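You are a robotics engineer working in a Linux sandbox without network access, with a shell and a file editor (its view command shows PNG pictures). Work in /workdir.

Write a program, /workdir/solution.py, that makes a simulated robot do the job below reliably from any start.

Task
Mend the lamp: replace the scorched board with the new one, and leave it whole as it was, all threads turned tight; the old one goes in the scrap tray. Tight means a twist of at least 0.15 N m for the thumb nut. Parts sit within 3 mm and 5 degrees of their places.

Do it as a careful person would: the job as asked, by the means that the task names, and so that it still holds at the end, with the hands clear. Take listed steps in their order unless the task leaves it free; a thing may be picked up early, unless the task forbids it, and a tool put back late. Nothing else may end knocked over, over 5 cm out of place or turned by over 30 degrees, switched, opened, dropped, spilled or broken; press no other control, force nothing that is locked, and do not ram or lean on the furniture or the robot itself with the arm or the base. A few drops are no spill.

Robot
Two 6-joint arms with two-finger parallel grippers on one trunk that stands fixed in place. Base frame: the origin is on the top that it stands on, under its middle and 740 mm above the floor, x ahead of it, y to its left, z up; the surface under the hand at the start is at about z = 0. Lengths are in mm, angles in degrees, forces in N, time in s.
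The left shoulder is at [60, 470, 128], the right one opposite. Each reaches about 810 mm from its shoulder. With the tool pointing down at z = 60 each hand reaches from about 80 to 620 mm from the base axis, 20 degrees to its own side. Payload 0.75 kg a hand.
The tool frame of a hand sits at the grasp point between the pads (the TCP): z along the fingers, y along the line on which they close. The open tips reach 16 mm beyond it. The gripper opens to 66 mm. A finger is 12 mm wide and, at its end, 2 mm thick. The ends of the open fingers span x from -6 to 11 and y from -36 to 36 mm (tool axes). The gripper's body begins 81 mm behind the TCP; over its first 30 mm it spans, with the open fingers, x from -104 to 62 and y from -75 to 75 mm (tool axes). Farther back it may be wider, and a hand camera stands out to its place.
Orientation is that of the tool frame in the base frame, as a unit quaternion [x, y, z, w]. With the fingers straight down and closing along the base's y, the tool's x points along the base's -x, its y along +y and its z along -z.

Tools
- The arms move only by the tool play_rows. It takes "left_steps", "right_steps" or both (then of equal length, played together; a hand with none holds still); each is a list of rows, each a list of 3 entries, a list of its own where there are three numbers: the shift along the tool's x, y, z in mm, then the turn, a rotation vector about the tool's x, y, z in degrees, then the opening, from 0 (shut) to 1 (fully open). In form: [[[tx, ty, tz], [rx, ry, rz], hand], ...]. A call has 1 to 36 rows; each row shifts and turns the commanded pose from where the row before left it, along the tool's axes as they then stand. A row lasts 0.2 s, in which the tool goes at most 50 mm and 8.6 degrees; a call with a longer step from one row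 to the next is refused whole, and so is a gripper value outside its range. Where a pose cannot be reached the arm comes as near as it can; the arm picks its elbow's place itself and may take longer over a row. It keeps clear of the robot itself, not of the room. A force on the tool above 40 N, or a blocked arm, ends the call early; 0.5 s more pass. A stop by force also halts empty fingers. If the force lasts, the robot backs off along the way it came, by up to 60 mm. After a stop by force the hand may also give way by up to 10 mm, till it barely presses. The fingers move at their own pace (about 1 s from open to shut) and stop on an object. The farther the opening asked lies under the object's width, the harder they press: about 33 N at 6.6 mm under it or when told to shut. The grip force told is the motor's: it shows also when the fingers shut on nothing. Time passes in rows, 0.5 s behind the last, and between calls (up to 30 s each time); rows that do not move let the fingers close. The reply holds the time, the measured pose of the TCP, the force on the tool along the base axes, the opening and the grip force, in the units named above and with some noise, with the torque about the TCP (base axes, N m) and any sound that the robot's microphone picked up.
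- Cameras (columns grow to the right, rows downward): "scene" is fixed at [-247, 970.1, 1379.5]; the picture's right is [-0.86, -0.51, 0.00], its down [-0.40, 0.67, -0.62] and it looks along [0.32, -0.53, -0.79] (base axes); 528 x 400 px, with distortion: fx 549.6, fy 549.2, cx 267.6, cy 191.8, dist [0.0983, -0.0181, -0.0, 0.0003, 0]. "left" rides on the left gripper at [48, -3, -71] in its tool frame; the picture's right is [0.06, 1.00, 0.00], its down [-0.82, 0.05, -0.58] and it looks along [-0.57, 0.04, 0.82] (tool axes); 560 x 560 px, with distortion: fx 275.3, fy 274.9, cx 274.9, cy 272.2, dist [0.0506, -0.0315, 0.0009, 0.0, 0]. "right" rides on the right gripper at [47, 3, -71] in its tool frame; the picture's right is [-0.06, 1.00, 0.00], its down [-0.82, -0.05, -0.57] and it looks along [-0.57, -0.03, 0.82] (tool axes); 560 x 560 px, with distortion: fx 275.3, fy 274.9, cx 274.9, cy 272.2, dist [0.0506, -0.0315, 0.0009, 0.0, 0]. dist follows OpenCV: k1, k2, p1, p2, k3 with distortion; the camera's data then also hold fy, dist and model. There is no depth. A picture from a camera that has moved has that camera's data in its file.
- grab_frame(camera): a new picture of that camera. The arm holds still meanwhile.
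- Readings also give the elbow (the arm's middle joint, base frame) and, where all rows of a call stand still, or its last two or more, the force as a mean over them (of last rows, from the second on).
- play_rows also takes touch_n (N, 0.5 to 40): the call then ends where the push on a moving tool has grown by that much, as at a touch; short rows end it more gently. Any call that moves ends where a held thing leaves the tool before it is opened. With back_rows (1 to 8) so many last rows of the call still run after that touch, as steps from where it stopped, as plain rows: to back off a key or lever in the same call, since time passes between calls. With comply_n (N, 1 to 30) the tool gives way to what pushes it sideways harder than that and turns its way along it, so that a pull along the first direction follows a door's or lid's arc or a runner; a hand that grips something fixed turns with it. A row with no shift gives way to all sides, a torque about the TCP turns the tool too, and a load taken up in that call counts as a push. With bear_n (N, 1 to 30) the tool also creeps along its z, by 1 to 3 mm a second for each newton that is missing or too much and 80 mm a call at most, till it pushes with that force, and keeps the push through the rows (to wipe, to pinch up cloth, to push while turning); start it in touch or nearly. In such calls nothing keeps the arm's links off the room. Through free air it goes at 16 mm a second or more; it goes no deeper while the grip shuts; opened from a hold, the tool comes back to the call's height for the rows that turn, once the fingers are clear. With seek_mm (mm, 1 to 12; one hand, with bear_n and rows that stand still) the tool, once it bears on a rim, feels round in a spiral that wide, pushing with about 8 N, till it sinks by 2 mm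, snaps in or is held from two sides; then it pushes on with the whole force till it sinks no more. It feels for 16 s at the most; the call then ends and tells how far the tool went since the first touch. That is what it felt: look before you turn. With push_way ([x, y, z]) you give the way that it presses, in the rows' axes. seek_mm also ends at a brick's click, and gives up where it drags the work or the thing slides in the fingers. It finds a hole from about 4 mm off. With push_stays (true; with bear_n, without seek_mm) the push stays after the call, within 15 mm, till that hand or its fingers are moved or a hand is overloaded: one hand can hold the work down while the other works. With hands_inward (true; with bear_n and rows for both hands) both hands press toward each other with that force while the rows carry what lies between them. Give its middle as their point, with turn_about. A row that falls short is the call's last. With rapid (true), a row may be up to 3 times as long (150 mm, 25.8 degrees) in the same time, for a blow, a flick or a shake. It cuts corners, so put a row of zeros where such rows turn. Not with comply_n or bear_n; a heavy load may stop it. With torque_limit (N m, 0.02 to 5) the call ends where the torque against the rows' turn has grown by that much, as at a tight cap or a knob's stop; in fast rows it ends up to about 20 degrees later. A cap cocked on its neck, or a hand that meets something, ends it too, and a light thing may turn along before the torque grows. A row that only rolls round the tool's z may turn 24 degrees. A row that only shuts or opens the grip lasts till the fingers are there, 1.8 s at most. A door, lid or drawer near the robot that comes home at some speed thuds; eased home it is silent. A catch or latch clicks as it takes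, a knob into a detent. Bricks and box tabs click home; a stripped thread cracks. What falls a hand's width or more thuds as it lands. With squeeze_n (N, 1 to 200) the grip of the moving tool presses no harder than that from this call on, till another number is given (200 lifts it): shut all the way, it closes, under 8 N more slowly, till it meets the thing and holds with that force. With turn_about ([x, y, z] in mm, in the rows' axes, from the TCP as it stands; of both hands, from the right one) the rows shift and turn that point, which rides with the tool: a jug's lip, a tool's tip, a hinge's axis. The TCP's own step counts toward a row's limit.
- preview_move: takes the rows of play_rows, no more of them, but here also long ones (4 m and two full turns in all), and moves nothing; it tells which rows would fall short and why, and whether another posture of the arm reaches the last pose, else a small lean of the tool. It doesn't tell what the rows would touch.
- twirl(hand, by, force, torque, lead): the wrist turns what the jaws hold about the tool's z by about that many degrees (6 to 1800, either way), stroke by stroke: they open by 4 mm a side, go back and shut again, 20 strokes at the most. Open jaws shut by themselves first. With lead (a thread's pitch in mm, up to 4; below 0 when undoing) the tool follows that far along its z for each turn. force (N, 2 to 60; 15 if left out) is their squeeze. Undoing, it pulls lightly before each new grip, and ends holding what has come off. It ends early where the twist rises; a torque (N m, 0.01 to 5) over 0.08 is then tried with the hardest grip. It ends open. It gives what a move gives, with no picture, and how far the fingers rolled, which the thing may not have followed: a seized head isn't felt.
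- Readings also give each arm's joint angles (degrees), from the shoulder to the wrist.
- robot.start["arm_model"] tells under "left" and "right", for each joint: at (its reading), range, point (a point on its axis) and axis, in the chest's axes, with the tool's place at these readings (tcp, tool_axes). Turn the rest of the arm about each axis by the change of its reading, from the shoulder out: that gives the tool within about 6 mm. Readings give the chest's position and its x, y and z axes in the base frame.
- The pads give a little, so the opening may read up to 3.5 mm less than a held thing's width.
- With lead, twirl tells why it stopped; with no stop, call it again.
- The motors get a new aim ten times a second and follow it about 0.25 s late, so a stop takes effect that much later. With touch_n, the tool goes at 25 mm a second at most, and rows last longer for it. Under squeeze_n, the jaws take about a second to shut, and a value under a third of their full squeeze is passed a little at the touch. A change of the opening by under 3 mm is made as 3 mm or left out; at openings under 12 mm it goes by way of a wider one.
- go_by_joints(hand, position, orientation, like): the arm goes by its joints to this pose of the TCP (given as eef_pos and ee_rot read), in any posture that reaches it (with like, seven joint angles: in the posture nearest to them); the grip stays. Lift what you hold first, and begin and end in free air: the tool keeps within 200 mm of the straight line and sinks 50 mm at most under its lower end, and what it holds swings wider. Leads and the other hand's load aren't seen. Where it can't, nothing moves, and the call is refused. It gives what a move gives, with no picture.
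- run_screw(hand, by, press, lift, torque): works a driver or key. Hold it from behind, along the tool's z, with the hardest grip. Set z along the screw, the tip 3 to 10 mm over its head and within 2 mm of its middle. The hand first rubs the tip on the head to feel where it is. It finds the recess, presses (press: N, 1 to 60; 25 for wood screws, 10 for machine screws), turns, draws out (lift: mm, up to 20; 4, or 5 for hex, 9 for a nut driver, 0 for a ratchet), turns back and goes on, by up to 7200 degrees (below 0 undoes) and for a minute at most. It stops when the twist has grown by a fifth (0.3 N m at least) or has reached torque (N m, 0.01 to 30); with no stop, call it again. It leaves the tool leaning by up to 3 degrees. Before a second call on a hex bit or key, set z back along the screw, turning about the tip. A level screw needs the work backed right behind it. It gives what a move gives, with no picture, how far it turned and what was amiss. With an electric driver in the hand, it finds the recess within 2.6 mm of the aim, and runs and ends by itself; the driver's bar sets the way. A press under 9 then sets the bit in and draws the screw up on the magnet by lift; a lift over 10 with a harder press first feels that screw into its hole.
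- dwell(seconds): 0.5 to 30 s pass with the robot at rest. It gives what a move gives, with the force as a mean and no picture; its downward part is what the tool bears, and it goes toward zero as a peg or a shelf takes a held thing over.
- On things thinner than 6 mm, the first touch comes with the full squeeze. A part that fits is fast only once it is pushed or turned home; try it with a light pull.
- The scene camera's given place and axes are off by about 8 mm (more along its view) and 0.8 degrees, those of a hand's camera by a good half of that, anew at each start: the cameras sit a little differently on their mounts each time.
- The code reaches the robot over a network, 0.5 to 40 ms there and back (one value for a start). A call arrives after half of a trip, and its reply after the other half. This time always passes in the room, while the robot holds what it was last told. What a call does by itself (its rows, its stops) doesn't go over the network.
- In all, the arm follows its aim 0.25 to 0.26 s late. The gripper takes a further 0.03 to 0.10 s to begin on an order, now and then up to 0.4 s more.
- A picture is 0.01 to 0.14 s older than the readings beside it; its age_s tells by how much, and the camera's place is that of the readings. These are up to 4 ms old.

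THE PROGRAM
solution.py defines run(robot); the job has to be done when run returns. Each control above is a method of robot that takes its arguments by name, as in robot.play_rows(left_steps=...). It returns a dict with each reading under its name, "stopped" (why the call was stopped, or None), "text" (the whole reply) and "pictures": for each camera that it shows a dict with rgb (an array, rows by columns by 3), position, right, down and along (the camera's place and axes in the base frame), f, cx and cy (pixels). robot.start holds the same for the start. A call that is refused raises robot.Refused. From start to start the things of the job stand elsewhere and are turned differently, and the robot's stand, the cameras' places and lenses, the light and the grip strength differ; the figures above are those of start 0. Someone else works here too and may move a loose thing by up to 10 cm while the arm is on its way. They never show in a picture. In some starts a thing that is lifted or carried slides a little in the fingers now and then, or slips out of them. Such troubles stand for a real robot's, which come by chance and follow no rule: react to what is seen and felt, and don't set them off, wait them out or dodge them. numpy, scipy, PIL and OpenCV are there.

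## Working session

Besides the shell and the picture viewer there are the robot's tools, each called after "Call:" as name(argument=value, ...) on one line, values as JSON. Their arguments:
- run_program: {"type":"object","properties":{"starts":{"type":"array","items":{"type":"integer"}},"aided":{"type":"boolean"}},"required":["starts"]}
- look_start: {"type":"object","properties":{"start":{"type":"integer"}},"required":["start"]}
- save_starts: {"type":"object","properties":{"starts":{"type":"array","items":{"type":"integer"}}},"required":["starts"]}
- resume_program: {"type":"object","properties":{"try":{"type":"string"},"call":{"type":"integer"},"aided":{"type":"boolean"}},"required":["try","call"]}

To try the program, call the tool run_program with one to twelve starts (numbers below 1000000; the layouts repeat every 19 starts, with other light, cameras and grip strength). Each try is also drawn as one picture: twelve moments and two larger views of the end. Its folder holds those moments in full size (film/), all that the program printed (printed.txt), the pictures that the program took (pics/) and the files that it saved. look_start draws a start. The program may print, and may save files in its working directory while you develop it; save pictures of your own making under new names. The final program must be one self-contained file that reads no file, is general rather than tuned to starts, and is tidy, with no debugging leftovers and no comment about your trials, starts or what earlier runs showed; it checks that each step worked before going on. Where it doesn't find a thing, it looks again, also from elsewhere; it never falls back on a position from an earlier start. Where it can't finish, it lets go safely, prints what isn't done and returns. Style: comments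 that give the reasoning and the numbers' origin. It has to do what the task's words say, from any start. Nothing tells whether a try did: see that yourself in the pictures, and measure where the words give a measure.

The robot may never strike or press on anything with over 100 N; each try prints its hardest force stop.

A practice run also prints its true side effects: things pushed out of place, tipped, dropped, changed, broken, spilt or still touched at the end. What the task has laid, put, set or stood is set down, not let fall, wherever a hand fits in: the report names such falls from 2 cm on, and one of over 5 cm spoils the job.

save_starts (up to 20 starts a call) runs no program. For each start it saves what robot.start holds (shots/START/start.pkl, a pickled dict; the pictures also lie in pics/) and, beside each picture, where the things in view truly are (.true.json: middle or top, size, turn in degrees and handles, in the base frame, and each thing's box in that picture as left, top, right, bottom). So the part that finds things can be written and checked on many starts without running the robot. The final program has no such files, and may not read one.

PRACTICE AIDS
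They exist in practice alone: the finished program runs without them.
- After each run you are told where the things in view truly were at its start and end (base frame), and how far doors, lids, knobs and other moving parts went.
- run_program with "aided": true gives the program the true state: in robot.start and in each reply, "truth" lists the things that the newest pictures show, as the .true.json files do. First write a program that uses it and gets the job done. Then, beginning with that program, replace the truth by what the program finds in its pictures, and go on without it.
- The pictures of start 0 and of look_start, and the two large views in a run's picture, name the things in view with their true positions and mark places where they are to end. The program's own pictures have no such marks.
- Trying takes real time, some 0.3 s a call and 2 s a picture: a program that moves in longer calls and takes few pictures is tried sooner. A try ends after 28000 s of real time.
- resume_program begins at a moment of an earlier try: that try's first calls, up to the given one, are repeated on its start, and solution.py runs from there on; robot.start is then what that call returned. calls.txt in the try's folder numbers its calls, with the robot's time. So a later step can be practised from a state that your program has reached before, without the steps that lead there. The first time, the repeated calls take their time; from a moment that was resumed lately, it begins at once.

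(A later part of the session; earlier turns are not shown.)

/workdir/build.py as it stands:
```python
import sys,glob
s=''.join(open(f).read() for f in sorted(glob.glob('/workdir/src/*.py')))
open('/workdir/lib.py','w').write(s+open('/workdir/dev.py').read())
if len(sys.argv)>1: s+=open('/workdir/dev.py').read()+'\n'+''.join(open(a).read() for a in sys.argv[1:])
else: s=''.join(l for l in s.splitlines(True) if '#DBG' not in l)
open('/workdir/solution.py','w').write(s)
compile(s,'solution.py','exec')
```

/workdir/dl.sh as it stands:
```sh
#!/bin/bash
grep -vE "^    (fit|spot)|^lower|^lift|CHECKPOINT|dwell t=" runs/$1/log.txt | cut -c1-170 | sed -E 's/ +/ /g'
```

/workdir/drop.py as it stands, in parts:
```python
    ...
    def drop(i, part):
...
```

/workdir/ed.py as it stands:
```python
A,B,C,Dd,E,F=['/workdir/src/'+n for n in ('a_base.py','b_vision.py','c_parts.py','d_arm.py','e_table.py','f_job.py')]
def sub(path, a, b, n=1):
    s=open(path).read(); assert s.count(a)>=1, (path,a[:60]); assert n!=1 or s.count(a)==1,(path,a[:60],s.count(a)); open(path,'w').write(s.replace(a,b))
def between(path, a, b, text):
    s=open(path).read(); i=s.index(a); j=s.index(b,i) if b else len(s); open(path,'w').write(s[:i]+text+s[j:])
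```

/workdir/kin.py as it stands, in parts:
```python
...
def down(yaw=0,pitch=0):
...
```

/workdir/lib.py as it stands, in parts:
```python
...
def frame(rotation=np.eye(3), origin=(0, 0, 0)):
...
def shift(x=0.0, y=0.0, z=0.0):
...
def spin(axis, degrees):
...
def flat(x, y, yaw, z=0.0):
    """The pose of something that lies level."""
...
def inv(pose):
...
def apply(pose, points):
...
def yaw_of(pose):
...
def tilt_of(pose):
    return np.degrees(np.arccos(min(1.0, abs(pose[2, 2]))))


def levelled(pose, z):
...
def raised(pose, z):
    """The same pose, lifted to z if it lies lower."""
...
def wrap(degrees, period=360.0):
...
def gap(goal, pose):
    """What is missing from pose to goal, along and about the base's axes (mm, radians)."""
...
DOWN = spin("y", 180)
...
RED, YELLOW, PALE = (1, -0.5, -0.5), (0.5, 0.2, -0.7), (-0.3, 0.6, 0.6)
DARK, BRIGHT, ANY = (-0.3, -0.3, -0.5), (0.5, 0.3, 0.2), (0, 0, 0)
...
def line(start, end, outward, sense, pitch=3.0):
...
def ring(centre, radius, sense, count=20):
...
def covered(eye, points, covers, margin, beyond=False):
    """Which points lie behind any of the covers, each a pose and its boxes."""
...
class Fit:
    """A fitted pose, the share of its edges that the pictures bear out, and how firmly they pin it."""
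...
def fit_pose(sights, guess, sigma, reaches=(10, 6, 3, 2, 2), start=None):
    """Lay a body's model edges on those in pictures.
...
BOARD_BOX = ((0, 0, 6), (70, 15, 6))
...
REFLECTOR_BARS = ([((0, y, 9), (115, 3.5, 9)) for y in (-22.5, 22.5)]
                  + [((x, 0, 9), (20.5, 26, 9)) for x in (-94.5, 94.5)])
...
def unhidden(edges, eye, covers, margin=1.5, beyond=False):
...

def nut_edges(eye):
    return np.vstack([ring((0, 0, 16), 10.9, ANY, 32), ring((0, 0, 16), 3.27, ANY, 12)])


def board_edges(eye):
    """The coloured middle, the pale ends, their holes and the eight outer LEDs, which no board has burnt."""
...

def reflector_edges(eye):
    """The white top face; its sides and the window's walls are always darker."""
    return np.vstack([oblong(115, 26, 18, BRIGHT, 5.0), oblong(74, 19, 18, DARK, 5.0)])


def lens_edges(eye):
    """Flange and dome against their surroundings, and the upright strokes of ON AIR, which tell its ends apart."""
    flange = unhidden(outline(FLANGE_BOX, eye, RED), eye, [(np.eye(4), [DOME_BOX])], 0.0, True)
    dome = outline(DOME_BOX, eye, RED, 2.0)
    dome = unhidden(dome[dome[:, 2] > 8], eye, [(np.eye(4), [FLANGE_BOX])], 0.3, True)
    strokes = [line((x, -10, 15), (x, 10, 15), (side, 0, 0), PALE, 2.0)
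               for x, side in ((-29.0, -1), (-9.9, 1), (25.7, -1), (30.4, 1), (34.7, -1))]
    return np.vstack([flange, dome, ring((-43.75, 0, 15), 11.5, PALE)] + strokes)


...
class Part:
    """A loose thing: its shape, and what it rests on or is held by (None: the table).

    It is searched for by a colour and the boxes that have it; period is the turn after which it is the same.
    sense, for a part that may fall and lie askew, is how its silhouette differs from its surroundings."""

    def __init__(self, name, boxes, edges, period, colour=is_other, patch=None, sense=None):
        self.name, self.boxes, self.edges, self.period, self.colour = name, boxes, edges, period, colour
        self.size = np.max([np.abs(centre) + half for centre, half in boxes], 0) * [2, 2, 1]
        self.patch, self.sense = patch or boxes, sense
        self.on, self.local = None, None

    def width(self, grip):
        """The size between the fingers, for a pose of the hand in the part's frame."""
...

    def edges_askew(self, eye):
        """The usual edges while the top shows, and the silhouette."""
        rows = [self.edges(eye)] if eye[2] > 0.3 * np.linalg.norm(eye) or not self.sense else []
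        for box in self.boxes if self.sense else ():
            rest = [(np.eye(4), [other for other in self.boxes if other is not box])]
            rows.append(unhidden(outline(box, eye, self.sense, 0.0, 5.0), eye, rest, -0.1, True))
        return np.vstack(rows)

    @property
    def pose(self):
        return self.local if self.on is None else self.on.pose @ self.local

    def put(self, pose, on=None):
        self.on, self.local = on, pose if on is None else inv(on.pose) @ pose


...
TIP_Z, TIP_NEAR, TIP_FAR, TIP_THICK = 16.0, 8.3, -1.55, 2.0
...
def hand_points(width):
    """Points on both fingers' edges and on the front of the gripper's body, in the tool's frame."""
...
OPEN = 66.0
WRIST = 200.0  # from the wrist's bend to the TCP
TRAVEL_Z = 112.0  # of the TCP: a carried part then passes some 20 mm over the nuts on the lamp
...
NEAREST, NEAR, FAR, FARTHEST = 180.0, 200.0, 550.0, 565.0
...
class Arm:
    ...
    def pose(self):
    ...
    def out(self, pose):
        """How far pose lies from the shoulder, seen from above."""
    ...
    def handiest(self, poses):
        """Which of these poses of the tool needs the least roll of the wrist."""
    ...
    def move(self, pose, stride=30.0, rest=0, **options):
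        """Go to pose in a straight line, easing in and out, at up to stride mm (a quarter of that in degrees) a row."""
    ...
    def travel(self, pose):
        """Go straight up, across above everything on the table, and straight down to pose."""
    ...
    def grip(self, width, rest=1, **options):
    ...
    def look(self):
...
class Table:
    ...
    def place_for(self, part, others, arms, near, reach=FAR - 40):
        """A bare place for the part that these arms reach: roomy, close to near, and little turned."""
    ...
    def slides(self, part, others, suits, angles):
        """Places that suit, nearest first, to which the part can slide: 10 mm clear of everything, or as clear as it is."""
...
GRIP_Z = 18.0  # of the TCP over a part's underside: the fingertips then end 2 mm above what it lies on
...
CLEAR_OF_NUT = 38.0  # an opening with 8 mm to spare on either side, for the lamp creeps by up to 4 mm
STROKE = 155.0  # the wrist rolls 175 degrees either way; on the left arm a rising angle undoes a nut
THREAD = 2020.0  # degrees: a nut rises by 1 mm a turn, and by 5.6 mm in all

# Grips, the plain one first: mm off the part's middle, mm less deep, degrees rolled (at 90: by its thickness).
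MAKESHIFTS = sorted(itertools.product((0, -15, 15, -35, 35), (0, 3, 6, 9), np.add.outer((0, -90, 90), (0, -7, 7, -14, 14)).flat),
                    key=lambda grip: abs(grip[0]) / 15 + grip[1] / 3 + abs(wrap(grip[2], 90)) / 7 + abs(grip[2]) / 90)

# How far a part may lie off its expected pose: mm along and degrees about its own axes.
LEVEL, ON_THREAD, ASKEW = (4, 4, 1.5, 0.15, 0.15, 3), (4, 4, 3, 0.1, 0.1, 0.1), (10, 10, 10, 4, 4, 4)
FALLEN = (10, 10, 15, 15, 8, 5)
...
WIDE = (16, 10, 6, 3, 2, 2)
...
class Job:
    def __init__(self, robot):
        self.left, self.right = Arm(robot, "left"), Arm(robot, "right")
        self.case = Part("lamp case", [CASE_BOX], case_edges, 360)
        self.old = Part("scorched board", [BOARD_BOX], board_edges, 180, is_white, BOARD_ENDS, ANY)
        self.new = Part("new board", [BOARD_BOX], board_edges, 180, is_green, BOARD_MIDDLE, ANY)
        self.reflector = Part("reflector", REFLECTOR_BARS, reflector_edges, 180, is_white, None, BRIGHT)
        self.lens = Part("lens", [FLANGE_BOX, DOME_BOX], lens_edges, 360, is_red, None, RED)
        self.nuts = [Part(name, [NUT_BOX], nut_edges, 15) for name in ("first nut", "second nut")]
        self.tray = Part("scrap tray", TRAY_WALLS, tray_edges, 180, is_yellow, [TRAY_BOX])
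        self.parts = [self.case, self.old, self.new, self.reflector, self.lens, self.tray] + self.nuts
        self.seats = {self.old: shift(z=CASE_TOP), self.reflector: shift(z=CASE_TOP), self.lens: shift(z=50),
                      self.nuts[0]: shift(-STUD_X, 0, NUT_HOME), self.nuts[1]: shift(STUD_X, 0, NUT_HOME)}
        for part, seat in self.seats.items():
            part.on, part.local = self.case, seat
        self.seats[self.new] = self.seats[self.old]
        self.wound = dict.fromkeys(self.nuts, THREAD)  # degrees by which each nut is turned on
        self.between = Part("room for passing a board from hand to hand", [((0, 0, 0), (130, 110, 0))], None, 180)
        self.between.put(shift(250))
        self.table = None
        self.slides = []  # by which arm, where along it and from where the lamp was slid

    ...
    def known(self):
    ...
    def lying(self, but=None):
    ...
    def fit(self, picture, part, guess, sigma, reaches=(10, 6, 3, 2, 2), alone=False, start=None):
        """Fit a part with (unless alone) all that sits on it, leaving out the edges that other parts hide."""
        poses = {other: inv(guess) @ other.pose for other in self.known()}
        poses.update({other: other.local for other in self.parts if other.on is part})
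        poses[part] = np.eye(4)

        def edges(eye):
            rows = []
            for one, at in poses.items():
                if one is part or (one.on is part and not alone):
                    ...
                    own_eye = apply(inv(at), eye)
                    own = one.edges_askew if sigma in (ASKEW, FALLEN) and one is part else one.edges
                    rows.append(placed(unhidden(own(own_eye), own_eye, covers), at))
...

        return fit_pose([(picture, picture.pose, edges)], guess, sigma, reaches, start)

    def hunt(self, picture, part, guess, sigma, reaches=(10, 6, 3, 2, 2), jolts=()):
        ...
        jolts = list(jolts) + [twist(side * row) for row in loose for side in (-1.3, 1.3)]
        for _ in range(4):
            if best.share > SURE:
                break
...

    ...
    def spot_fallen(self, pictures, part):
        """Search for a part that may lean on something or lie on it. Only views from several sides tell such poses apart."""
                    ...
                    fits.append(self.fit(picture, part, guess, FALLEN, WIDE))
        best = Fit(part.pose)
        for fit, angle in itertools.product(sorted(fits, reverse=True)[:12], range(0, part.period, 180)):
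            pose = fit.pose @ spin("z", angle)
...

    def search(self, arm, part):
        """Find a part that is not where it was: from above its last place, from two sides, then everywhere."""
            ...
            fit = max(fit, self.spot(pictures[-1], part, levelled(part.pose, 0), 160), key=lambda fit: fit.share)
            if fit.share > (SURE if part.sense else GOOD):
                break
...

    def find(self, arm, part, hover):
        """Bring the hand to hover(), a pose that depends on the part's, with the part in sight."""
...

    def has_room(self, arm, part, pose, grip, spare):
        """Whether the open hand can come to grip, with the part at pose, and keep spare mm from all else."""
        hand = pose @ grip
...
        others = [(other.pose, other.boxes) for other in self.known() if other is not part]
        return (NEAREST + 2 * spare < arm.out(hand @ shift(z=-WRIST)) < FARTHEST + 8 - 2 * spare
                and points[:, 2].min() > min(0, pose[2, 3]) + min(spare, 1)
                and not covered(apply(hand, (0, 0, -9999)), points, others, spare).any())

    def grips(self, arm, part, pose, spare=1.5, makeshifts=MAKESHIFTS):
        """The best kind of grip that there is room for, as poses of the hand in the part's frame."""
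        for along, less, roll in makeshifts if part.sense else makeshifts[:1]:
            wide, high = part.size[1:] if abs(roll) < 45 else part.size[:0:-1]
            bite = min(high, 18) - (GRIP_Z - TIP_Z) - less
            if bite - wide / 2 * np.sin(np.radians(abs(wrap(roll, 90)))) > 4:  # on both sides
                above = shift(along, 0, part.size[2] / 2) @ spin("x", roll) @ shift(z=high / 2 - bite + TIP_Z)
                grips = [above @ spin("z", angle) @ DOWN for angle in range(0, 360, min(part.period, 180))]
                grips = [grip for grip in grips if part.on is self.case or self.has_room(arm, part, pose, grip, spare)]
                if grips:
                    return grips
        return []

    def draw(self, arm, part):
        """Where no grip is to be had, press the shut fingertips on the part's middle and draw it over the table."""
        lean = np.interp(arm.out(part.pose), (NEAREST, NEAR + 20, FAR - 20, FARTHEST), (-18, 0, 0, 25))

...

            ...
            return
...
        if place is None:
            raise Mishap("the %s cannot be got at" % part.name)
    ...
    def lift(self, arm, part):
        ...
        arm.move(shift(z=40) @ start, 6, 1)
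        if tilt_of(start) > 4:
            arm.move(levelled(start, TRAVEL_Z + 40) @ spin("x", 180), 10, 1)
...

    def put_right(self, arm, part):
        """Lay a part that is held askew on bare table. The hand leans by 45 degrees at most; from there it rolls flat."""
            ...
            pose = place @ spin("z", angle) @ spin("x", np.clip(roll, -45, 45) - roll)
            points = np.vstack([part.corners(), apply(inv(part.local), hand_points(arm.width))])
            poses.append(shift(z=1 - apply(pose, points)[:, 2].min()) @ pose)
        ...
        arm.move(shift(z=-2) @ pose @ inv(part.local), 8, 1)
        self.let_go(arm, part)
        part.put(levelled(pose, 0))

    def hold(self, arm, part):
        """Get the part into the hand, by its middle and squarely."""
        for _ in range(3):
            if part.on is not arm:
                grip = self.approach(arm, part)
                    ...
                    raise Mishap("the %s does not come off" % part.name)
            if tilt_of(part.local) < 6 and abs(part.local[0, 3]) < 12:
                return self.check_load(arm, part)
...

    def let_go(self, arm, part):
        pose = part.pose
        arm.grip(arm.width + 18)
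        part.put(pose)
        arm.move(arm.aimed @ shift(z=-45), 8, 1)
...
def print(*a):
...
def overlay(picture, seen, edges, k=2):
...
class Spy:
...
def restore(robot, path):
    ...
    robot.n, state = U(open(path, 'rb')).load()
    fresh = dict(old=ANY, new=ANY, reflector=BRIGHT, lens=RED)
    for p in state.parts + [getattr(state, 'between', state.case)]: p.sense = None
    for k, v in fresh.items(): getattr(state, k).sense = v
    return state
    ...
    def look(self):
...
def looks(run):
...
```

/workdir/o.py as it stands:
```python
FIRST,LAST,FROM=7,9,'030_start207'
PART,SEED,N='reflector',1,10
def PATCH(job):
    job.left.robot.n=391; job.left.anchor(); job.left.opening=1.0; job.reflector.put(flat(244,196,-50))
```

View /workdir/v/a.png

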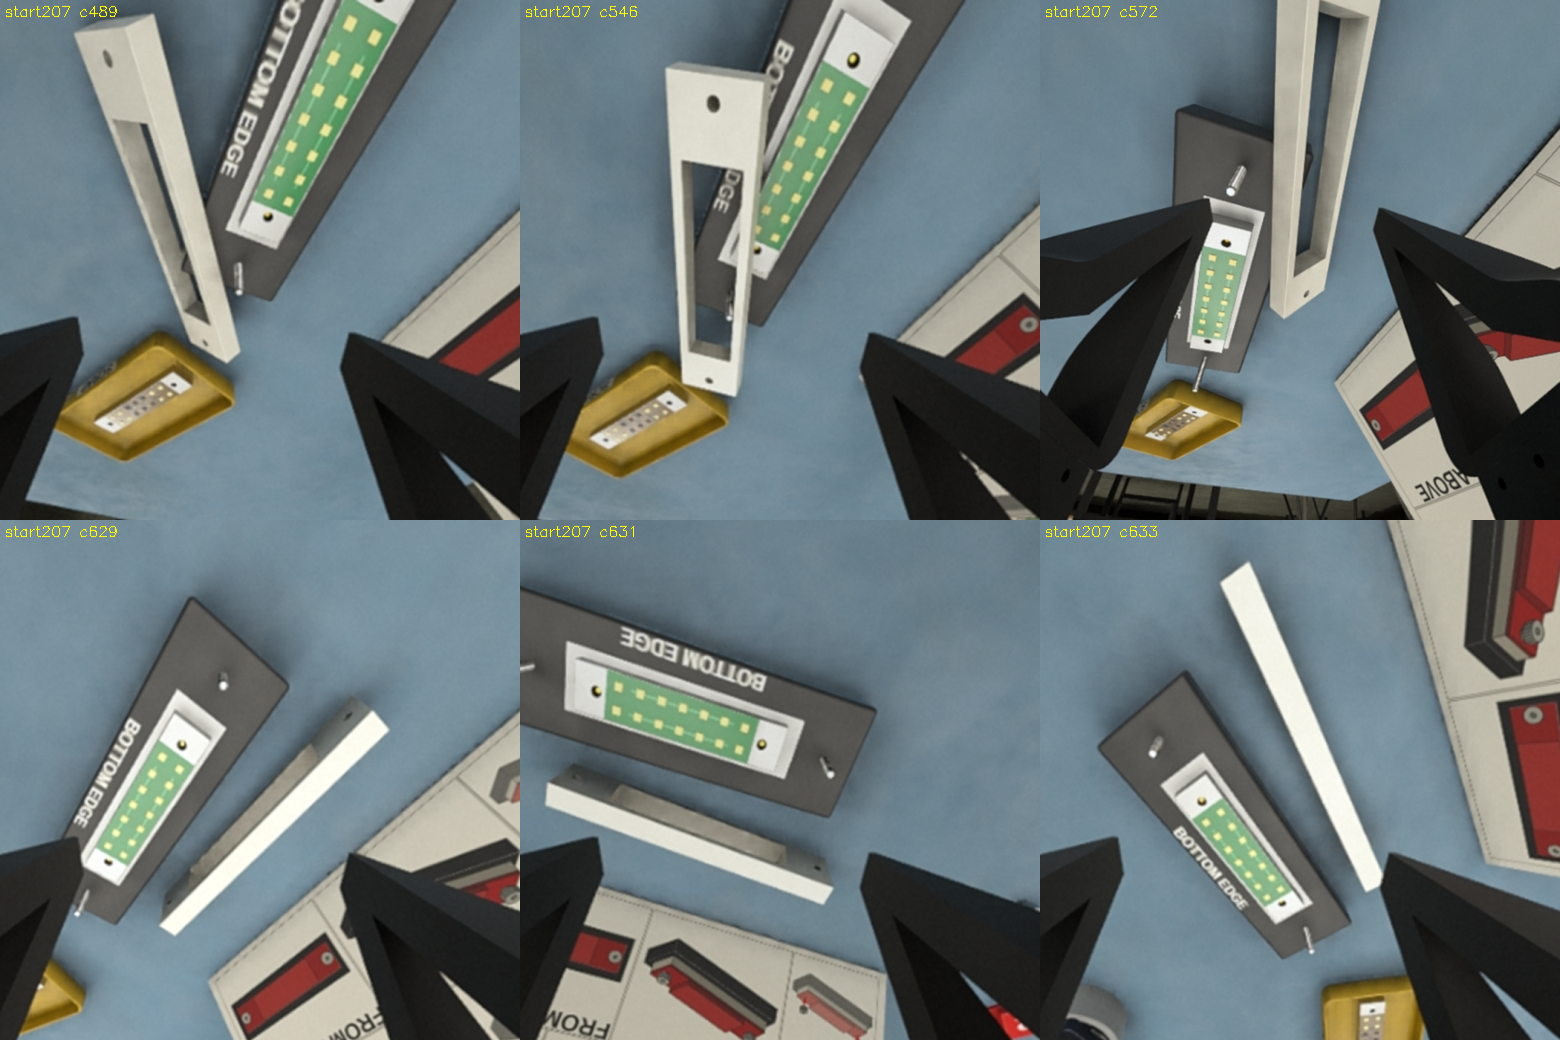

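```bash
cd /workdir && cat > /tmp/e7.py <<'EOF'
from ed import *
between(C, "    def edges_askew(self, eye):", "    @property\n    def pose", "")
sub(C, '''    sense, for a part that may fall and lie askew, is how its silhouette differs from its surroundings."""''',
 '''    A part that may fall and lie askew also has edges_askew, which hold for a view from any side."""''')
sub(C, "patch=None, sense=None):", "patch=None, edges_askew=None):")
sub(C, "self.patch, self.sense = patch or boxes, sense", "self.patch, self.edges_askew = patch or boxes, edges_askew")
sub(C, '''def nut_edges(eye):''', '''def wires(box, eye, solids):
    """Those of a box's twelve edges that the solids, a list of boxes, leave in sight."""
    centre, half = np.array(box, float)
    corners = [np.array(sides) for sides in itertools.product((-1, 1), repeat=3)]
    rows = [line(centre + a * half, centre + b * half, (a + b) / 2, ANY, 5.0 if a[0] != b[0] else 2.5)
            for a, b in itertools.combinations(corners, 2) if a @ b == 1]
    return unhidden(np.vstack(rows), eye, [(np.eye(4), solids)], -0.2)


def top_shows(eye):
    return eye[2] > 0.4 * np.linalg.norm(eye)


def nut_edges(eye):''')
sub(C, '''def reflector_edges(eye):''', '''def board_askew(eye):
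    return np.vstack([wires(BOARD_BOX, eye, [BOARD_BOX])] + [board_edges(eye)] * int(top_shows(eye)))


def reflector_askew(eye):
    return np.vstack([wires(((0, 0, 9), half), eye, REFLECTOR_BARS) for half in ((115, 26, 9), (74, 19, 9))])


def reflector_edges(eye):''')
sub(C, "    return np.vstack([flange, dome, ring((-43.75, 0, 15), 11.5, PALE)] + strokes)", "    return np.vstack([flange, dome] + ([ring((-43.75, 0, 15), 11.5, PALE)] + strokes) * int(top_shows(eye)))")
sub(F, "BOARD_ENDS, ANY)", "BOARD_ENDS, board_askew)")
sub(F, "BOARD_MIDDLE, ANY)", "BOARD_MIDDLE, board_askew)")
sub(F, "is_white, None, BRIGHT)", "is_white, None, reflector_askew)")
sub(F, "is_red, None, RED)", "is_red, None, lens_edges)")
sub(F, "own = one.edges_askew if sigma in (ASKEW, FALLEN) and one is part else one.edges", "own = (sigma in (ASKEW, FALLEN) and one is part and one.edges_askew) or one.edges")
sub(F, "part.sense", "part.edges_askew", 3)
sub('/workdir/dev.py', "dict(old=ANY, new=ANY, reflector=BRIGHT, lens=RED)", "dict(old=board_askew, new=board_askew, reflector=reflector_askew, lens=lens_edges)")
sub('/workdir/dev.py', "p.sense = None", "p.edges_askew = None")
sub('/workdir/dev.py', "getattr(state, k).sense = v", "getattr(state, k).edges_askew = v")
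EOF
python3 /tmp/e7.py && python3 build.py full.py o.py drop.py && cat > t25.py <<'EOF'
# t25.py run ck part lastcall... : offline spot_fallen on the three pictures ending at lastcall
from lib import *
import sys
class R: n=0
run='runs/'+sys.argv[1]; job=restore(R(),run+'/ck_%s.pkl'%sys.argv[2]); job.left.robot=R()
L=looks(run); part=getattr(job,sys.argv[3]); ims=[]
for n in map(int,sys.argv[4:]):
    P=[p for p in L if p.n<=n][-3:]
    tr=[t for p in P for t in p.truth if 'centre' in t and part.name in t['name']][-1]
    part.put(flat(*apply(P[0].pose,(0,0,0))[:2],0)); part.put(flat(tr['centre'][0]+20,tr['centre'][1]-20,0)); t=time.time()
    f=job.spot_fallen(P,part); part.put(f.pose); print(n,round(f.share,2),f.count,apply(f.pose,(0,0,part.size[2]/2)),round(yaw_of(f.pose)),round(np.degrees(np.arccos(f.pose[2,2]))),'truth',tr['centre'],tr['yaw'],tr['tilt'],'%.1fs'%(time.time()-t))
    g=job.grips(job.left,part,part.pose); print('   grips',len(g), g and (g[0][:3,3],round(tilt_of(g[0])),round(tilt_of(f.pose@g[0]))))
    ims.append(np.hstack([overlay(p,inv(p.pose)@f.pose,part.edges_askew)[:760,200:1000] for p in P]))
cv2.imwrite('v/a.png',cv2.resize(np.vstack(ims),None,fx=.6,fy=.6,interpolation=cv2.INTER_AREA))
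EOF
python3 t25.py 032_start207 101 reflector 404 493 550 584 633 693
```

```text
404 0.87 879 [295.34 231.88  25.13] 128 45 truth [294.0, 237.0, 25.0] -51.0 45 8.3s
   grips 2 (array([ 0.  ,  2.18, 17.73]), 14, 31)
493 0.88 886 [238.43  -4.37  24.74] 130 46 truth [239.0, 0.0, 25.0] -50.0 135 6.4s
   grips 2 (array([ 0.  , -1.83, 23.89]), 7, 39)
550 0.91 928 [265.21  14.01  47.11] 115 16 truth [266.0, 19.0, 48.0] -64.0 165 6.5s
   grips 2 (array([ 0.,  0., 18.]), 0, 16)
584 0.91 947 [311.57 216.23  25.1 ] 108 45 truth [310.0, 221.0, 25.0] -72.0 135 7.5s
   grips 2 (array([ 0.  ,  2.18, 17.73]), 14, 31)
633 0.78 686 [361.61 136.56  27.65] 90 91 truth [360.0, 142.0, 26.0] -89.0 90 5.9s
   grips 2 (array([  0., -26.,   9.]), 90, 1)
693 0.84 733 [361.27 136.25  27.34] 90 89 truth [360.0, 142.0, 26.0] -89.0 90 5.3s
   grips 2 (array([ 0., 26.,  9.]), 90, 1)
```

```bash
cd /workdir && cat > dr.sh <<'EOF'
#!/bin/bash
# dr.sh run ck part seed n : build drop scenario from a checkpoint
echo "FIRST,LAST,FROM=$2,999,'$1'
PART,SEED,N='$3',$4,$5" > o.py; python3 build.py full.py o.py drop.py; grep "CHECKPOINT $2 " runs/$1/log.txt
EOF
chmod +x dr.sh; ./dr.sh 032_start207 104 reflector 2 12; head -3 runs/032_start207/calls.txt; tail -2 runs/032_start207/calls.txt
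```

```text
CHECKPOINT 104 call 621 t 888.0
1 0.8 s go_by_joints
2 4.3 s play_rows
3 5.0 s go_by_joints
802 1172.4 s play_rows
803 1173.5 s play_rows
```

Call:
resume_program(try="032_start207", call=621, aided=true)

```text
start 207: the program ran to its end; ended at 1750 s after 628 calls; force stops 0; side effects: none; picture: runs/033_start207/film.png
truly, at the start (base frame, mm): lamp case middle [301.0, 63.0, 33.0], turned -84.0 degrees; new board middle [215.0, 341.0, 6.0], turned 103.0 degrees; lamp reflector middle [301.0, 63.0, 41.0], turned -84.0 degrees; lamp lens middle [301.0, 63.0, 57.0], turned -84.0 degrees; thumb nut middle [290.0, 166.0, 63.0], turned -84.0 degrees; thumb nut middle [311.0, -39.0, 63.0], turned -84.0 degrees; scrap tray top [282.0, -221.0, 4.0], turned -111.0 degrees; scrap tray middle [282.0, -221.0, 14.0], turned -111.0 degrees; leaflet middle [551.0, 177.0, 133.0], turned -88.0 degrees
truly, at the end (base frame, mm): lamp case middle [279.0, 104.0, 33.0], turned -84.0 degrees; new board middle [279.0, 103.0, 38.0], turned 95.0 degrees; lamp reflector middle [160.0, 3.0, 9.0], turned -92.0 degrees; lamp lens middle [405.0, 585.0, 8.0], turned -40.0 degrees; thumb nut middle [326.0, 523.0, 8.0], turned -116.0 degrees; thumb nut middle [326.0, 453.0, 8.0], turned -115.0 degrees; scorched board middle [290.0, -220.0, 10.0], turned -115.0 degrees; scrap tray top [290.0, -223.0, 4.0], turned -115.0 degrees; scrap tray middle [290.0, -223.0, 14.0], turned -115.0 degrees; leaflet middle [551.0, 177.0, 133.0], turned -88.0 degrees
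```

```bash
cd /workdir && ./dl.sh 033_start207 | head -90
```

```text
STEP 0 drop reflector call 621 t 0
 fallen c633 reflector 0.36 378 [460.53 191.41 40.66] 92.2 38.2 5.23s
 truth lamp reflector [225.0, -31.0, 9.0] -85.0 0 
DROPPED at [-56.66 -23.14 93.95 -0.07 0.23 -9.98]
 truth lamp reflector [250.0, 160.0, 48.0] -119.0 15 
STEP 1 drop reflector call 689 t 981
 fallen c701 reflector 0.88 904 [250.5 154.72 47.4 ] 60.1 15.4 7.91s
 truth lamp reflector [250.0, 160.0, 48.0] -119.0 15 
DROPPED at [ -97.41 11.5 94.57 -0.03 0.02 -151.38]
 truth lamp reflector [282.0, 213.0, 45.0] -44.0 12 
STEP 2 drop reflector call 723 t 1033
 fallen c735 reflector 0.78 929 [283.98 208.16 45.2 ] 135.2 13.0 9.46s
 truth lamp reflector [282.0, 213.0, 45.0] -44.0 12 
DROPPED at [ -75.71 -53.87 92.7 -0.58 0.01 -172.75]
 truth lamp reflector [187.0, 165.0, 26.0] -89.0 90 
STEP 3 drop reflector call 760 t 1086
 fallen c772 reflector 0.73 691 [186.27 161.73 23.74] 90.4 88.6 6.06s
 truth lamp reflector [187.0, 165.0, 26.0] -89.0 90 
 fallen c806 reflector 0.27 254 [134.95 53.12 44.76] 33.2 77.3 5.64s
 truth lamp reflector [217.0, 167.0, 242.0] -143.0 111 
Could not drop 3: the reflector is not to be seen.
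STEP 3 drop reflector call 824 t 1184
 fallen c836 reflector 0.25 242 [130.47 239.91 11.25] -3.8 77.9 5.25s
 truth lamp reflector [217.0, 167.0, 242.0] -142.0 114 
 [call 841] heard: thud
DROPPED at [ 37.82 7.58 93.38 0.41 0.2 172.35]
 truth lamp reflector [342.0, 45.0, 39.0] 51.0 20 
STEP 4 drop reflector call 869 t 1258
 fallen c881 reflector 0.89 981 [342.18 39.46 38.82] 50.2 19.7 5.82s
 truth lamp reflector [342.0, 45.0, 39.0] 51.0 20 
DROPPED at [ -16.4 20.07 93.34 0.23 -0.23 -168.71]
 truth lamp reflector [365.0, 138.0, 9.0] 98.0 0 
STEP 5 drop reflector call 904 t 1310
DROPPED at [ 32.43 55.03 93.42 -0.11 0.14 164.81]
 truth lamp reflector [357.0, 68.0, 9.0] 99.0 0 
STEP 6 drop reflector call 937 t 1344
drawn [ 0.76 1.22 3.73 -0.05 -0.1 0.21] [-8.8, 9.9, 0.7]
DROPPED at [ -26.12 -37.03 93.79 0.11 -0.12 -158.82]
 truth lamp reflector [204.0, 112.0, 9.0] 96.0 0 
STEP 7 drop reflector call 991 t 1405
drawn [-1.2 0.85 2.65 0.49 0.27 -0.2 ] [1.7, -3.8, -2.7]
DROPPED at [ 2.16 46.79 93.31 -0.17 0.08 -169.8 ]
 truth lamp reflector [352.0, 120.0, 9.0] 94.0 0 
STEP 8 drop reflector call 1041 t 1460
drawn [ 2.04 1.55 3.09 -0.16 -0.05 0.32] [-7.3, 7.8, 2.1]
DROPPED at [ -42.28 50.45 93.75 0.29 -0.12 -128.37]
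 truth lamp reflector [350.0, 167.0, 45.0] 148.0 19 
STEP 9 drop reflector call 1093 t 1518
 fallen c1105 reflector 0.88 983 [351.03 161.18 45.28] 147.3 18.0 8.28s
 truth lamp reflector [350.0, 167.0, 45.0] 148.0 19 
DROPPED at [ 46.22 -47.09 93.4 0.1 -0.08 -37.41]
 truth lamp reflector [186.0, 75.0, 9.0] -89.0 0 
STEP 10 drop reflector call 1141 t 1603
DROPPED at [-72.25 46.61 94.38 0.07 -0.14 27.13]
 truth lamp reflector [327.0, 186.0, 25.0] -81.0 45 
STEP 11 drop reflector call 1173 t 1638
 fallen c1185 reflector 0.91 940 [328. 180.16 24.94] 98.3 44.7 6.90s
 truth lamp reflector [327.0, 186.0, 25.0] -81.0 45 
DROPPED at [ 84.5 14.99 92.71 -0.47 -0.29 -173.44]
 truth lamp reflector [301.0, 4.0, 47.0] -107.0 12 
STEP 12 drop reflector call 1209 t 1692
 fallen c1221 reflector 0.92 970 [301.17 -0.65 45.8 ] 73.1 11.7 8.63s
 truth lamp reflector [301.0, 4.0, 47.0] -107.0 12 
The lamp is mended.
END call 1249 t 1749.6
```

```bash
cd /workdir && cat > /tmp/e8.py <<'EOF'
from ed import *
sub(F, "            bite = min(high, 18) - (GRIP_Z - TIP_Z) - less\n", "            bite = (high - (GRIP_Z - TIP_Z) if abs(roll) < 45 else 11) - less\n")
sub(F, "apply(inv(part.local), hand_points(arm.width))])", "apply(inv(part.local), hand_points(OPEN))])")
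sub(F, '''        self.let_go(arm, part)
        part.put(levelled(pose, 0))
''', '''        self.let_go(arm, part, OPEN)  # half open, the fingers would jam it between them
        part.put(levelled(pose, 0))
''')
sub(F, '''    def let_go(self, arm, part):
        pose = part.pose
        arm.grip(arm.width + 18)
''', '''    def let_go(self, arm, part, by=18.0):
        pose = part.pose
        arm.grip(arm.width + by)
''')
EOF
python3 /tmp/e8.py; ./dr.sh 030_start209 8 lens 3 12
```

```text
CHECKPOINT 8 call 380 t 517.0
```

Call:
resume_program(try="030_start209", call=380, aided=true)

```text
start 209: the program ran to its end; ended at 698 s after 140 calls; force stops 0; side effects: none; picture: runs/034_start209/film.png
truly, at the start (base frame, mm): lamp case middle [359.0, 108.0, 33.0], turned -120.0 degrees; new board middle [205.0, 326.0, 6.0], turned 113.0 degrees; lamp reflector middle [359.0, 108.0, 41.0], turned -120.0 degrees; lamp lens middle [359.0, 108.0, 57.0], turned -120.0 degrees; thumb nut middle [411.0, 197.0, 63.0], turned -120.0 degrees; thumb nut middle [306.0, 19.0, 63.0], turned -120.0 degrees; scrap tray top [315.0, -210.0, 4.0], turned -109.0 degrees; scrap tray middle [315.0, -210.0, 14.0], turned -109.0 degrees; leaflet middle [613.0, 164.0, 133.0], turned -91.0 degrees
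truly, at the end (base frame, mm):
```

```bash
cd /workdir && ./dl.sh 034_start209 | head -50;  ./dr.sh 030_start209 6 new 4 12
```

```text
STEP 0 drop lens call 380 t 0
DROPPED at [-97.69 -32.3 93.53 -0.13 0.05 10.5 ]
 truth lamp lens [346.0, 232.0, 8.0] -121.0 0 
STEP 1 drop lens call 399 t 546
drawn [-2.28 3.96 -0.66 0.71 0.97 -0.11] [6.5, -6.6, 5.4]
DROPPED at [ 20.79 -50.34 93.86 -0.2 0.07 -5.25]
 truth lamp lens [302.0, 117.0, 101.0] -126.0 0 
STEP 2 drop lens call 447 t 613
 fallen c459 lens 0.92 499 [257.15 144.3 7.71] 53.1 11.2 10.47s
 truth lamp lens [302.0, 117.0, 101.0] -126.0 0 
Could not drop 2: the lens cannot be got at.
STEP 2 drop lens call 468 t 652
Could not drop 2: the lens cannot be got at.
STEP 2 drop lens call 478 t 660
Could not drop 2: the lens cannot be got at.
STEP 2 drop lens call 488 t 668
Could not drop 2: the lens cannot be got at.
STEP 2 drop lens call 498 t 677
Could not drop 2: the lens cannot be got at.
STEP 2 drop lens call 508 t 685
Could not drop 2: the lens cannot be got at.
Not done: drop 2; drop 3; drop 4; drop 5; drop 6; drop 7; drop 8; drop 9; drop 10; drop 11; drop 12.
END call 520 t 697.5
CHECKPOINT 6 call 312 t 443.9
```

```bash
cd /workdir && python3 pk.py v/a.png 3 520 034_start209:447 034_start209:455:130,0,480,350 034_start209:457:130,0,480,350 034_start209:459:130,0,480,350 034_start209:464 034_start209:474; python3 - <<'EOF'
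from lib import *
L=looks('runs/034_start209')
for p in L:
  if 440<p.n<470: print(p.n,p.hand[:3,3],round(p.width,1),[(t['name'],t['centre'],t['yaw'],t['tilt']) for t in p.truth if 'centre' in t and ('lens' in t['name'] or 'case' in t['name'])])
EOF
```

```text
441 [318.36 254.44  56.97] 51.2 [('lamp case', [356.0, 110.0, 33.0], -120.0, 0), ('lamp lens', [320.0, 257.0, 47.0], -119.0, 0)]
447 [299.68 114.18 112.82] 66.0 [('lamp case', [356.0, 110.0, 33.0], -120.0, 0), ('lamp lens', [302.0, 117.0, 101.0], -126.0, 0)]
452 [299.86 113.83 101.43] 66.0 [('lamp case', [356.0, 110.0, 33.0], -120.0, 0), ('lamp lens', [302.0, 117.0, 101.0], -126.0, 0)]
455 [263.41 167.93 263.4 ] 66.0 [('lamp case', [356.0, 110.0, 33.0], -120.0, 0), ('lamp lens', [302.0, 117.0, 101.0], -126.0, 0)]
457 [245.14 123.14 268.19] 66.0 [('lamp case', [356.0, 110.0, 33.0], -120.0, 0), ('lamp lens', [302.0, 117.0, 101.0], -126.0, 0)]
459 [311.51 166.78 266.75] 66.0 [('lamp case', [356.0, 110.0, 33.0], -120.0, 0), ('lamp lens', [302.0, 117.0, 101.0], -126.0, 0)]
463 [258.27 143.32 101.35] 66.0 [('lamp case', [356.0, 110.0, 33.0], -120.0, 0), ('lamp lens', [302.0, 117.0, 101.0], -126.0, 0)]
```

View /workdir/v/a.png

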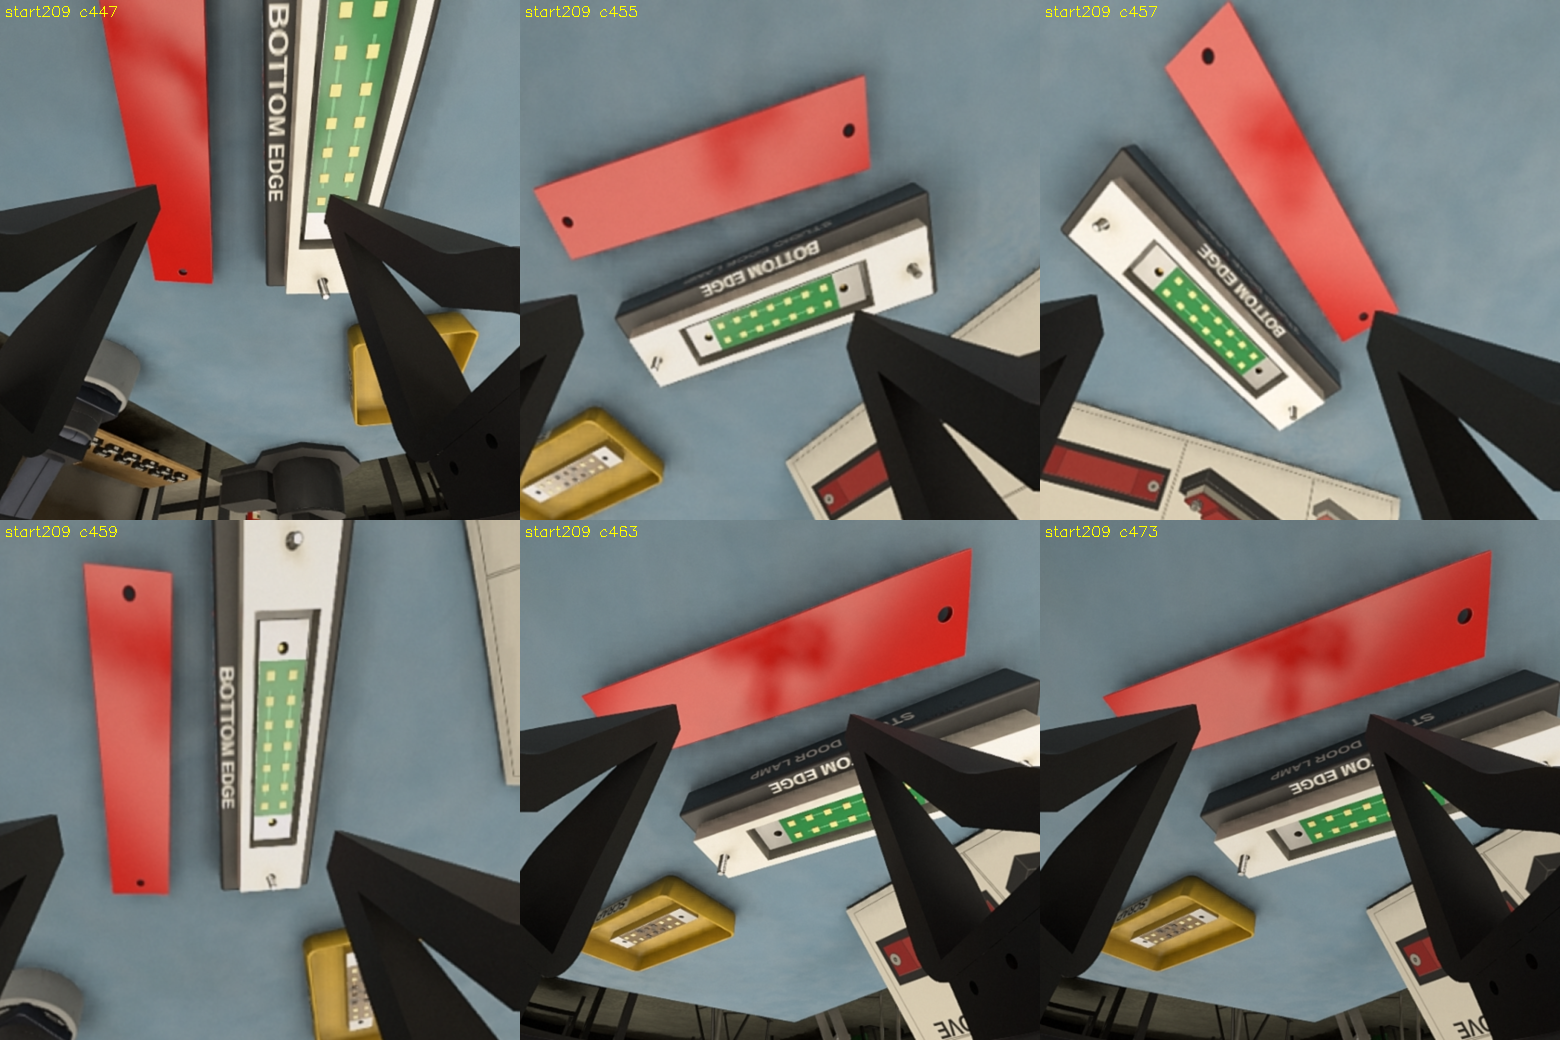

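```bash
cd /workdir
cat > /tmp/e9.py <<'EOF'
from ed import *
sub(F, '''# Grips, the plain one first: mm off the part's middle, mm less deep, degrees rolled (at 90: by its thickness).
MAKESHIFTS = sorted(itertools.product((0, -15, 15, -35, 35), (0, 3, 6, 9), np.add.outer((0, -90, 90), (0, -7, 7, -14, 14)).flat),
                    key=lambda grip: abs(grip[0]) / 15 + grip[1] / 3 + abs(wrap(grip[2], 90)) / 7 + abs(grip[2]) / 90)
''', '''# Grips, the plain one first: mm off the part's middle, mm less deep, degrees askew, and which side is up.
MAKESHIFTS = sorted(itertools.product((0, -15, 15, -35, 35), (0, 3, 6, 9), (0, -7, 7, -14, 14), (0, -90, 90, 180)),
                    key=lambda grip: np.abs(grip) @ [1 / 15, 1 / 3, 1 / 7, 1 / 90])
''')
between(F, "    def has_room(self", "    def draw(self", '''    def has_room(self, arm, part, pose, grip, spare):
        """Whether the open hand can come to grip, with the part at pose, and keep spare mm from all else."""
        hand = pose @ grip
        if hand[2, 2] > -0.6 or not NEAREST + 2 * spare < arm.out(hand @ shift(z=-WRIST)) < FARTHEST + 8 - 2 * spare:
            return False
        points = apply(hand, hand_points(part.width(grip) + 14))
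        ground = min(0, apply(pose, part.corners())[:, 2].min())
        others = [(other.pose, other.boxes) for other in self.known() if other is not part]
        return points[:, 2].min() > ground + min(spare, 1) and not covered(apply(hand, (0, 0, -9999)), points, others, spare).any()

    def grips(self, arm, part, pose, spare=1.5, makeshifts=MAKESHIFTS):
        """The best kind of grip that there is room for, as poses of the hand in the part's frame."""
        for along, less, askew, side in makeshifts if part.edges_askew else makeshifts[:1]:
            wide, high = part.size[:0:-1] if side % 180 else part.size[1:]
            bite = (11 if side % 180 else high - GRIP_Z + TIP_Z) - less
            if bite - wide / 2 * np.sin(np.radians(abs(askew))) > 4:  # on both sides
                above = shift(along, 0, part.size[2] / 2) @ spin("x", side + askew) @ shift(z=high / 2 - bite + TIP_Z)
                grips = [above @ spin("z", angle) @ DOWN for angle in range(0, 360, min(part.period, 180))]
                grips = [grip for grip in grips if part.on is self.case or self.has_room(arm, part, pose, grip, spare)]
                if grips:
                    return grips
        return []

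''')
sub(F, '''        place = next(self.table.slides(part, self.lying(part), lambda pose: self.grips(arm, part, pose, 15, MAKESHIFTS[:1]), (0,)), None)
        if place is None:''', '''        plain = [grip for grip in MAKESHIFTS if not any(grip[:3])]
        place = next(self.table.slides(part, self.lying(part), lambda pose: self.grips(arm, part, pose, 15, plain), (0,)), None)
        if place is None or apply(part.pose, part.corners())[:, 2].max() > part.size[2] + 9:''')
between(F, "    def put_right(self", "    def hold(self", '''    def turn_over(self, arm, part):
        """Turn a part that lies on its face end over end. Held lightly by one end, it swings between the pads."""
        self.find(arm, part, lambda: levelled(part.pose, 70) @ self.left_right(arm, part))
        place = levelled(part.pose, 0)
        facing = self.left_right(arm, part)
        half, length = part.size[0] / 2, part.size[0] - 14

        def over(foot, angle, press=0.0):
            """The hand's pose where the part rises at angle from its free end, which stands at foot."""
            return place @ shift(foot, 0, 8 - press) @ spin("y", -angle) @ shift(length) @ spin("y", angle) @ facing

        start = place @ shift(length - half, 0, GRIP_Z) @ facing
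        arm.travel(shift(z=40) @ start)
        arm.move(start, 10, 1)
        arm.grip(0, 8, squeeze_n=SQUEEZE)
        arm.move(over(0, 60), 12, 2)
        arm.look()  #DBG
        for angle in range(70, 121, 10):
            arm.move(over(0, angle, 8), 10)
            print("   over", angle, gap(over(0, angle), arm.pose)[:3], arm.width, arm.reply[arm.side + "_ft_force"])  #DBG
        arm.look()  #DBG
        arm.grip(0, 3, squeeze_n=200)
        arm.move(over(0, 120, -20), 10)
        arm.move(over(half, 120, -20), 15)
        for angle in range(120, 171, 10):
            arm.move(over(half, angle), 10)
        arm.move(place @ shift(half - length, 0, GRIP_Z + 1) @ facing, 6, 1)
        arm.look()  #DBG
        self.let_go(arm, part)
        part.put(place @ spin("z", 180))

    def left_right(self, arm, part):
        facings = [DOWN, spin("z", 180) @ DOWN]
        return facings[arm.handiest([levelled(part.pose, 70) @ facing for facing in facings])]

    def put_right(self, arm, part):
        """Lay a part that is held askew on bare table. The hand leans by 45 degrees at most; from there it rolls flat."""
        roll = np.degrees(np.arctan2(*inv(part.local)[1:3, 2] * [1, -1]))
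        face_down = abs(roll) > 135
        place = self.table.place_for(part, self.lying(), [arm], arm.pose, FAR - 40 - face_down * part.size[0] / 2)
        poses = []
        for angle in (0, 180):
            pose = place @ spin("z", angle) @ spin("x", np.clip(wrap(roll - 180 * face_down), -45, 45) - roll)
            points = np.vstack([part.corners(), apply(inv(part.local), hand_points(OPEN))])
            poses.append(shift(z=1 - apply(pose, points)[:, 2].min()) @ pose)
        poses = [pose for pose in poses if self.has_room(arm, part, pose, inv(part.local), 0)] or poses
        pose = poses[arm.handiest([pose @ inv(part.local) for pose in poses])]
        arm.travel(raised(pose @ inv(part.local), TRAVEL_Z + 40))
        arm.move(shift(z=-2) @ pose @ inv(part.local), 8, 1)
        self.let_go(arm, part, OPEN)  # half open, the fingers would jam it between them
        part.put(levelled(pose, part.size[2] * face_down) @ spin("x", 180 * face_down))
        if face_down:
            self.turn_over(arm, part)

''')
sub(F, '''        for _ in range(3):
            if part.on is not arm:''', '''        for _ in range(4):
            if part.on is not arm:''')
sub(F, "if tilt_of(part.local) < 6 and abs(part.local[0, 3]) < 12:", "if tilt_of(part.local @ DOWN) < 6 and abs(part.local[0, 3]) < 12:")
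sub(A, "np.arccos(min(1.0, abs(pose[2, 2])))", "np.arccos(np.clip(pose[2, 2], -1, 1))")
sub(F, "if tilt_of(start) > 4:", "if tilt_of(start @ DOWN) > 4:")
sub(F, "STROKE = 155.0", "SQUEEZE = 3\nSTROKE = 155.0")
# joint multi-view fit
sub(F, "        return fit_pose([(picture, picture.pose, edges)], guess, sigma, reaches, start)", "        return fit_pose([(one, one.pose, edges) for one in np.atleast_1d(picture)], guess, sigma, reaches, start)")
between(F, "        best = Fit(part.pose)\n", "    def search(self", '''        best, centre = (0, Fit(part.pose)), shift(z=part.size[2] / 2)
        for fit, angle, flip in itertools.product(sorted(fits, reverse=True)[:8], range(0, part.period, 180), (0, 180)):
            guess = fit.pose @ centre @ spin("z", angle) @ spin("x", flip) @ inv(centre)
            pose = self.fit(pictures, part, guess, FALLEN, WIDE).pose
            each = [self.fit(picture, part, pose, ASKEW, (3, 2)) for picture in pictures]
            share, count = np.mean([one.share for one in each]), sum(one.count for one in each)
            # Face down a part has fewer edges to bear out; the reflector is the same either way, and counts as face up.
            best = max(best, (share ** 3 * count * (1 + 0.1 * np.sign(pose[2, 2])), Fit(pose, share, count)))
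        return best[1]

''')
EOF
python3 /tmp/e9.py; grep -n "tilt_of" src/*.py; ./dr.sh 034_start209 101 lens 3 0; python3 t25.py 034_start209 101 lens 459;  python3 t25.py 032_start207 101 reflector 404 493 550 584 633 693
```

```text
src/a_base.py:68:def tilt_of(pose):
src/f_job.py:95:        askew = tilt_of(part.pose) > 0.5
src/f_job.py:352:        if tilt_of(start @ DOWN) > 4:
src/f_job.py:419:            if tilt_of(part.local @ DOWN) < 6 and abs(part.local[0, 3]) < 12:
CHECKPOINT 101 call 447 t 613.0
459 0.97 552 [257.81 143.79   6.18] 53 177 truth [302.0, 117.0, 101.0] -126.0 0 14.7s
   grips 2 (array([ 0., -0., -3.]), 0, 177)
404 0.87 879 [295.34 231.7   24.15] 128 45 truth [294.0, 237.0, 25.0] -51.0 45 9.6s
   grips 2 (array([ 0.  ,  2.18, 17.73]), 166, 149)
493 0.88 885 [237.65  -4.69  23.36] 130 46 truth [239.0, 0.0, 25.0] -50.0 135 7.9s
   grips 2 (array([ 0.  , -2.18, 17.73]), 166, 148)
550 0.9 928 [265.05  13.41  46.54] 115 15 truth [266.0, 19.0, 48.0] -64.0 165 8.7s
   grips 2 (array([ 0.,  0., 18.]), 180, 165)
584 0.91 947 [311.39 216.16  24.35] 108 45 truth [310.0, 221.0, 25.0] -72.0 135 9.8s
   grips 2 (array([ 0.  ,  2.18, 17.73]), 166, 149)
633 0.83 754 [361.64 136.23  23.8 ] 90 89 truth [360.0, 142.0, 26.0] -89.0 90 7.9s
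   grips 2 (array([ 0., 31.,  9.]), 90, 179)
693 0.84 763 [361.27 135.93  24.79] 90 89 truth [360.0, 142.0, 26.0] -89.0 90 7.3s
   grips 2 (array([ 0., 31.,  9.]), 90, 179)
```

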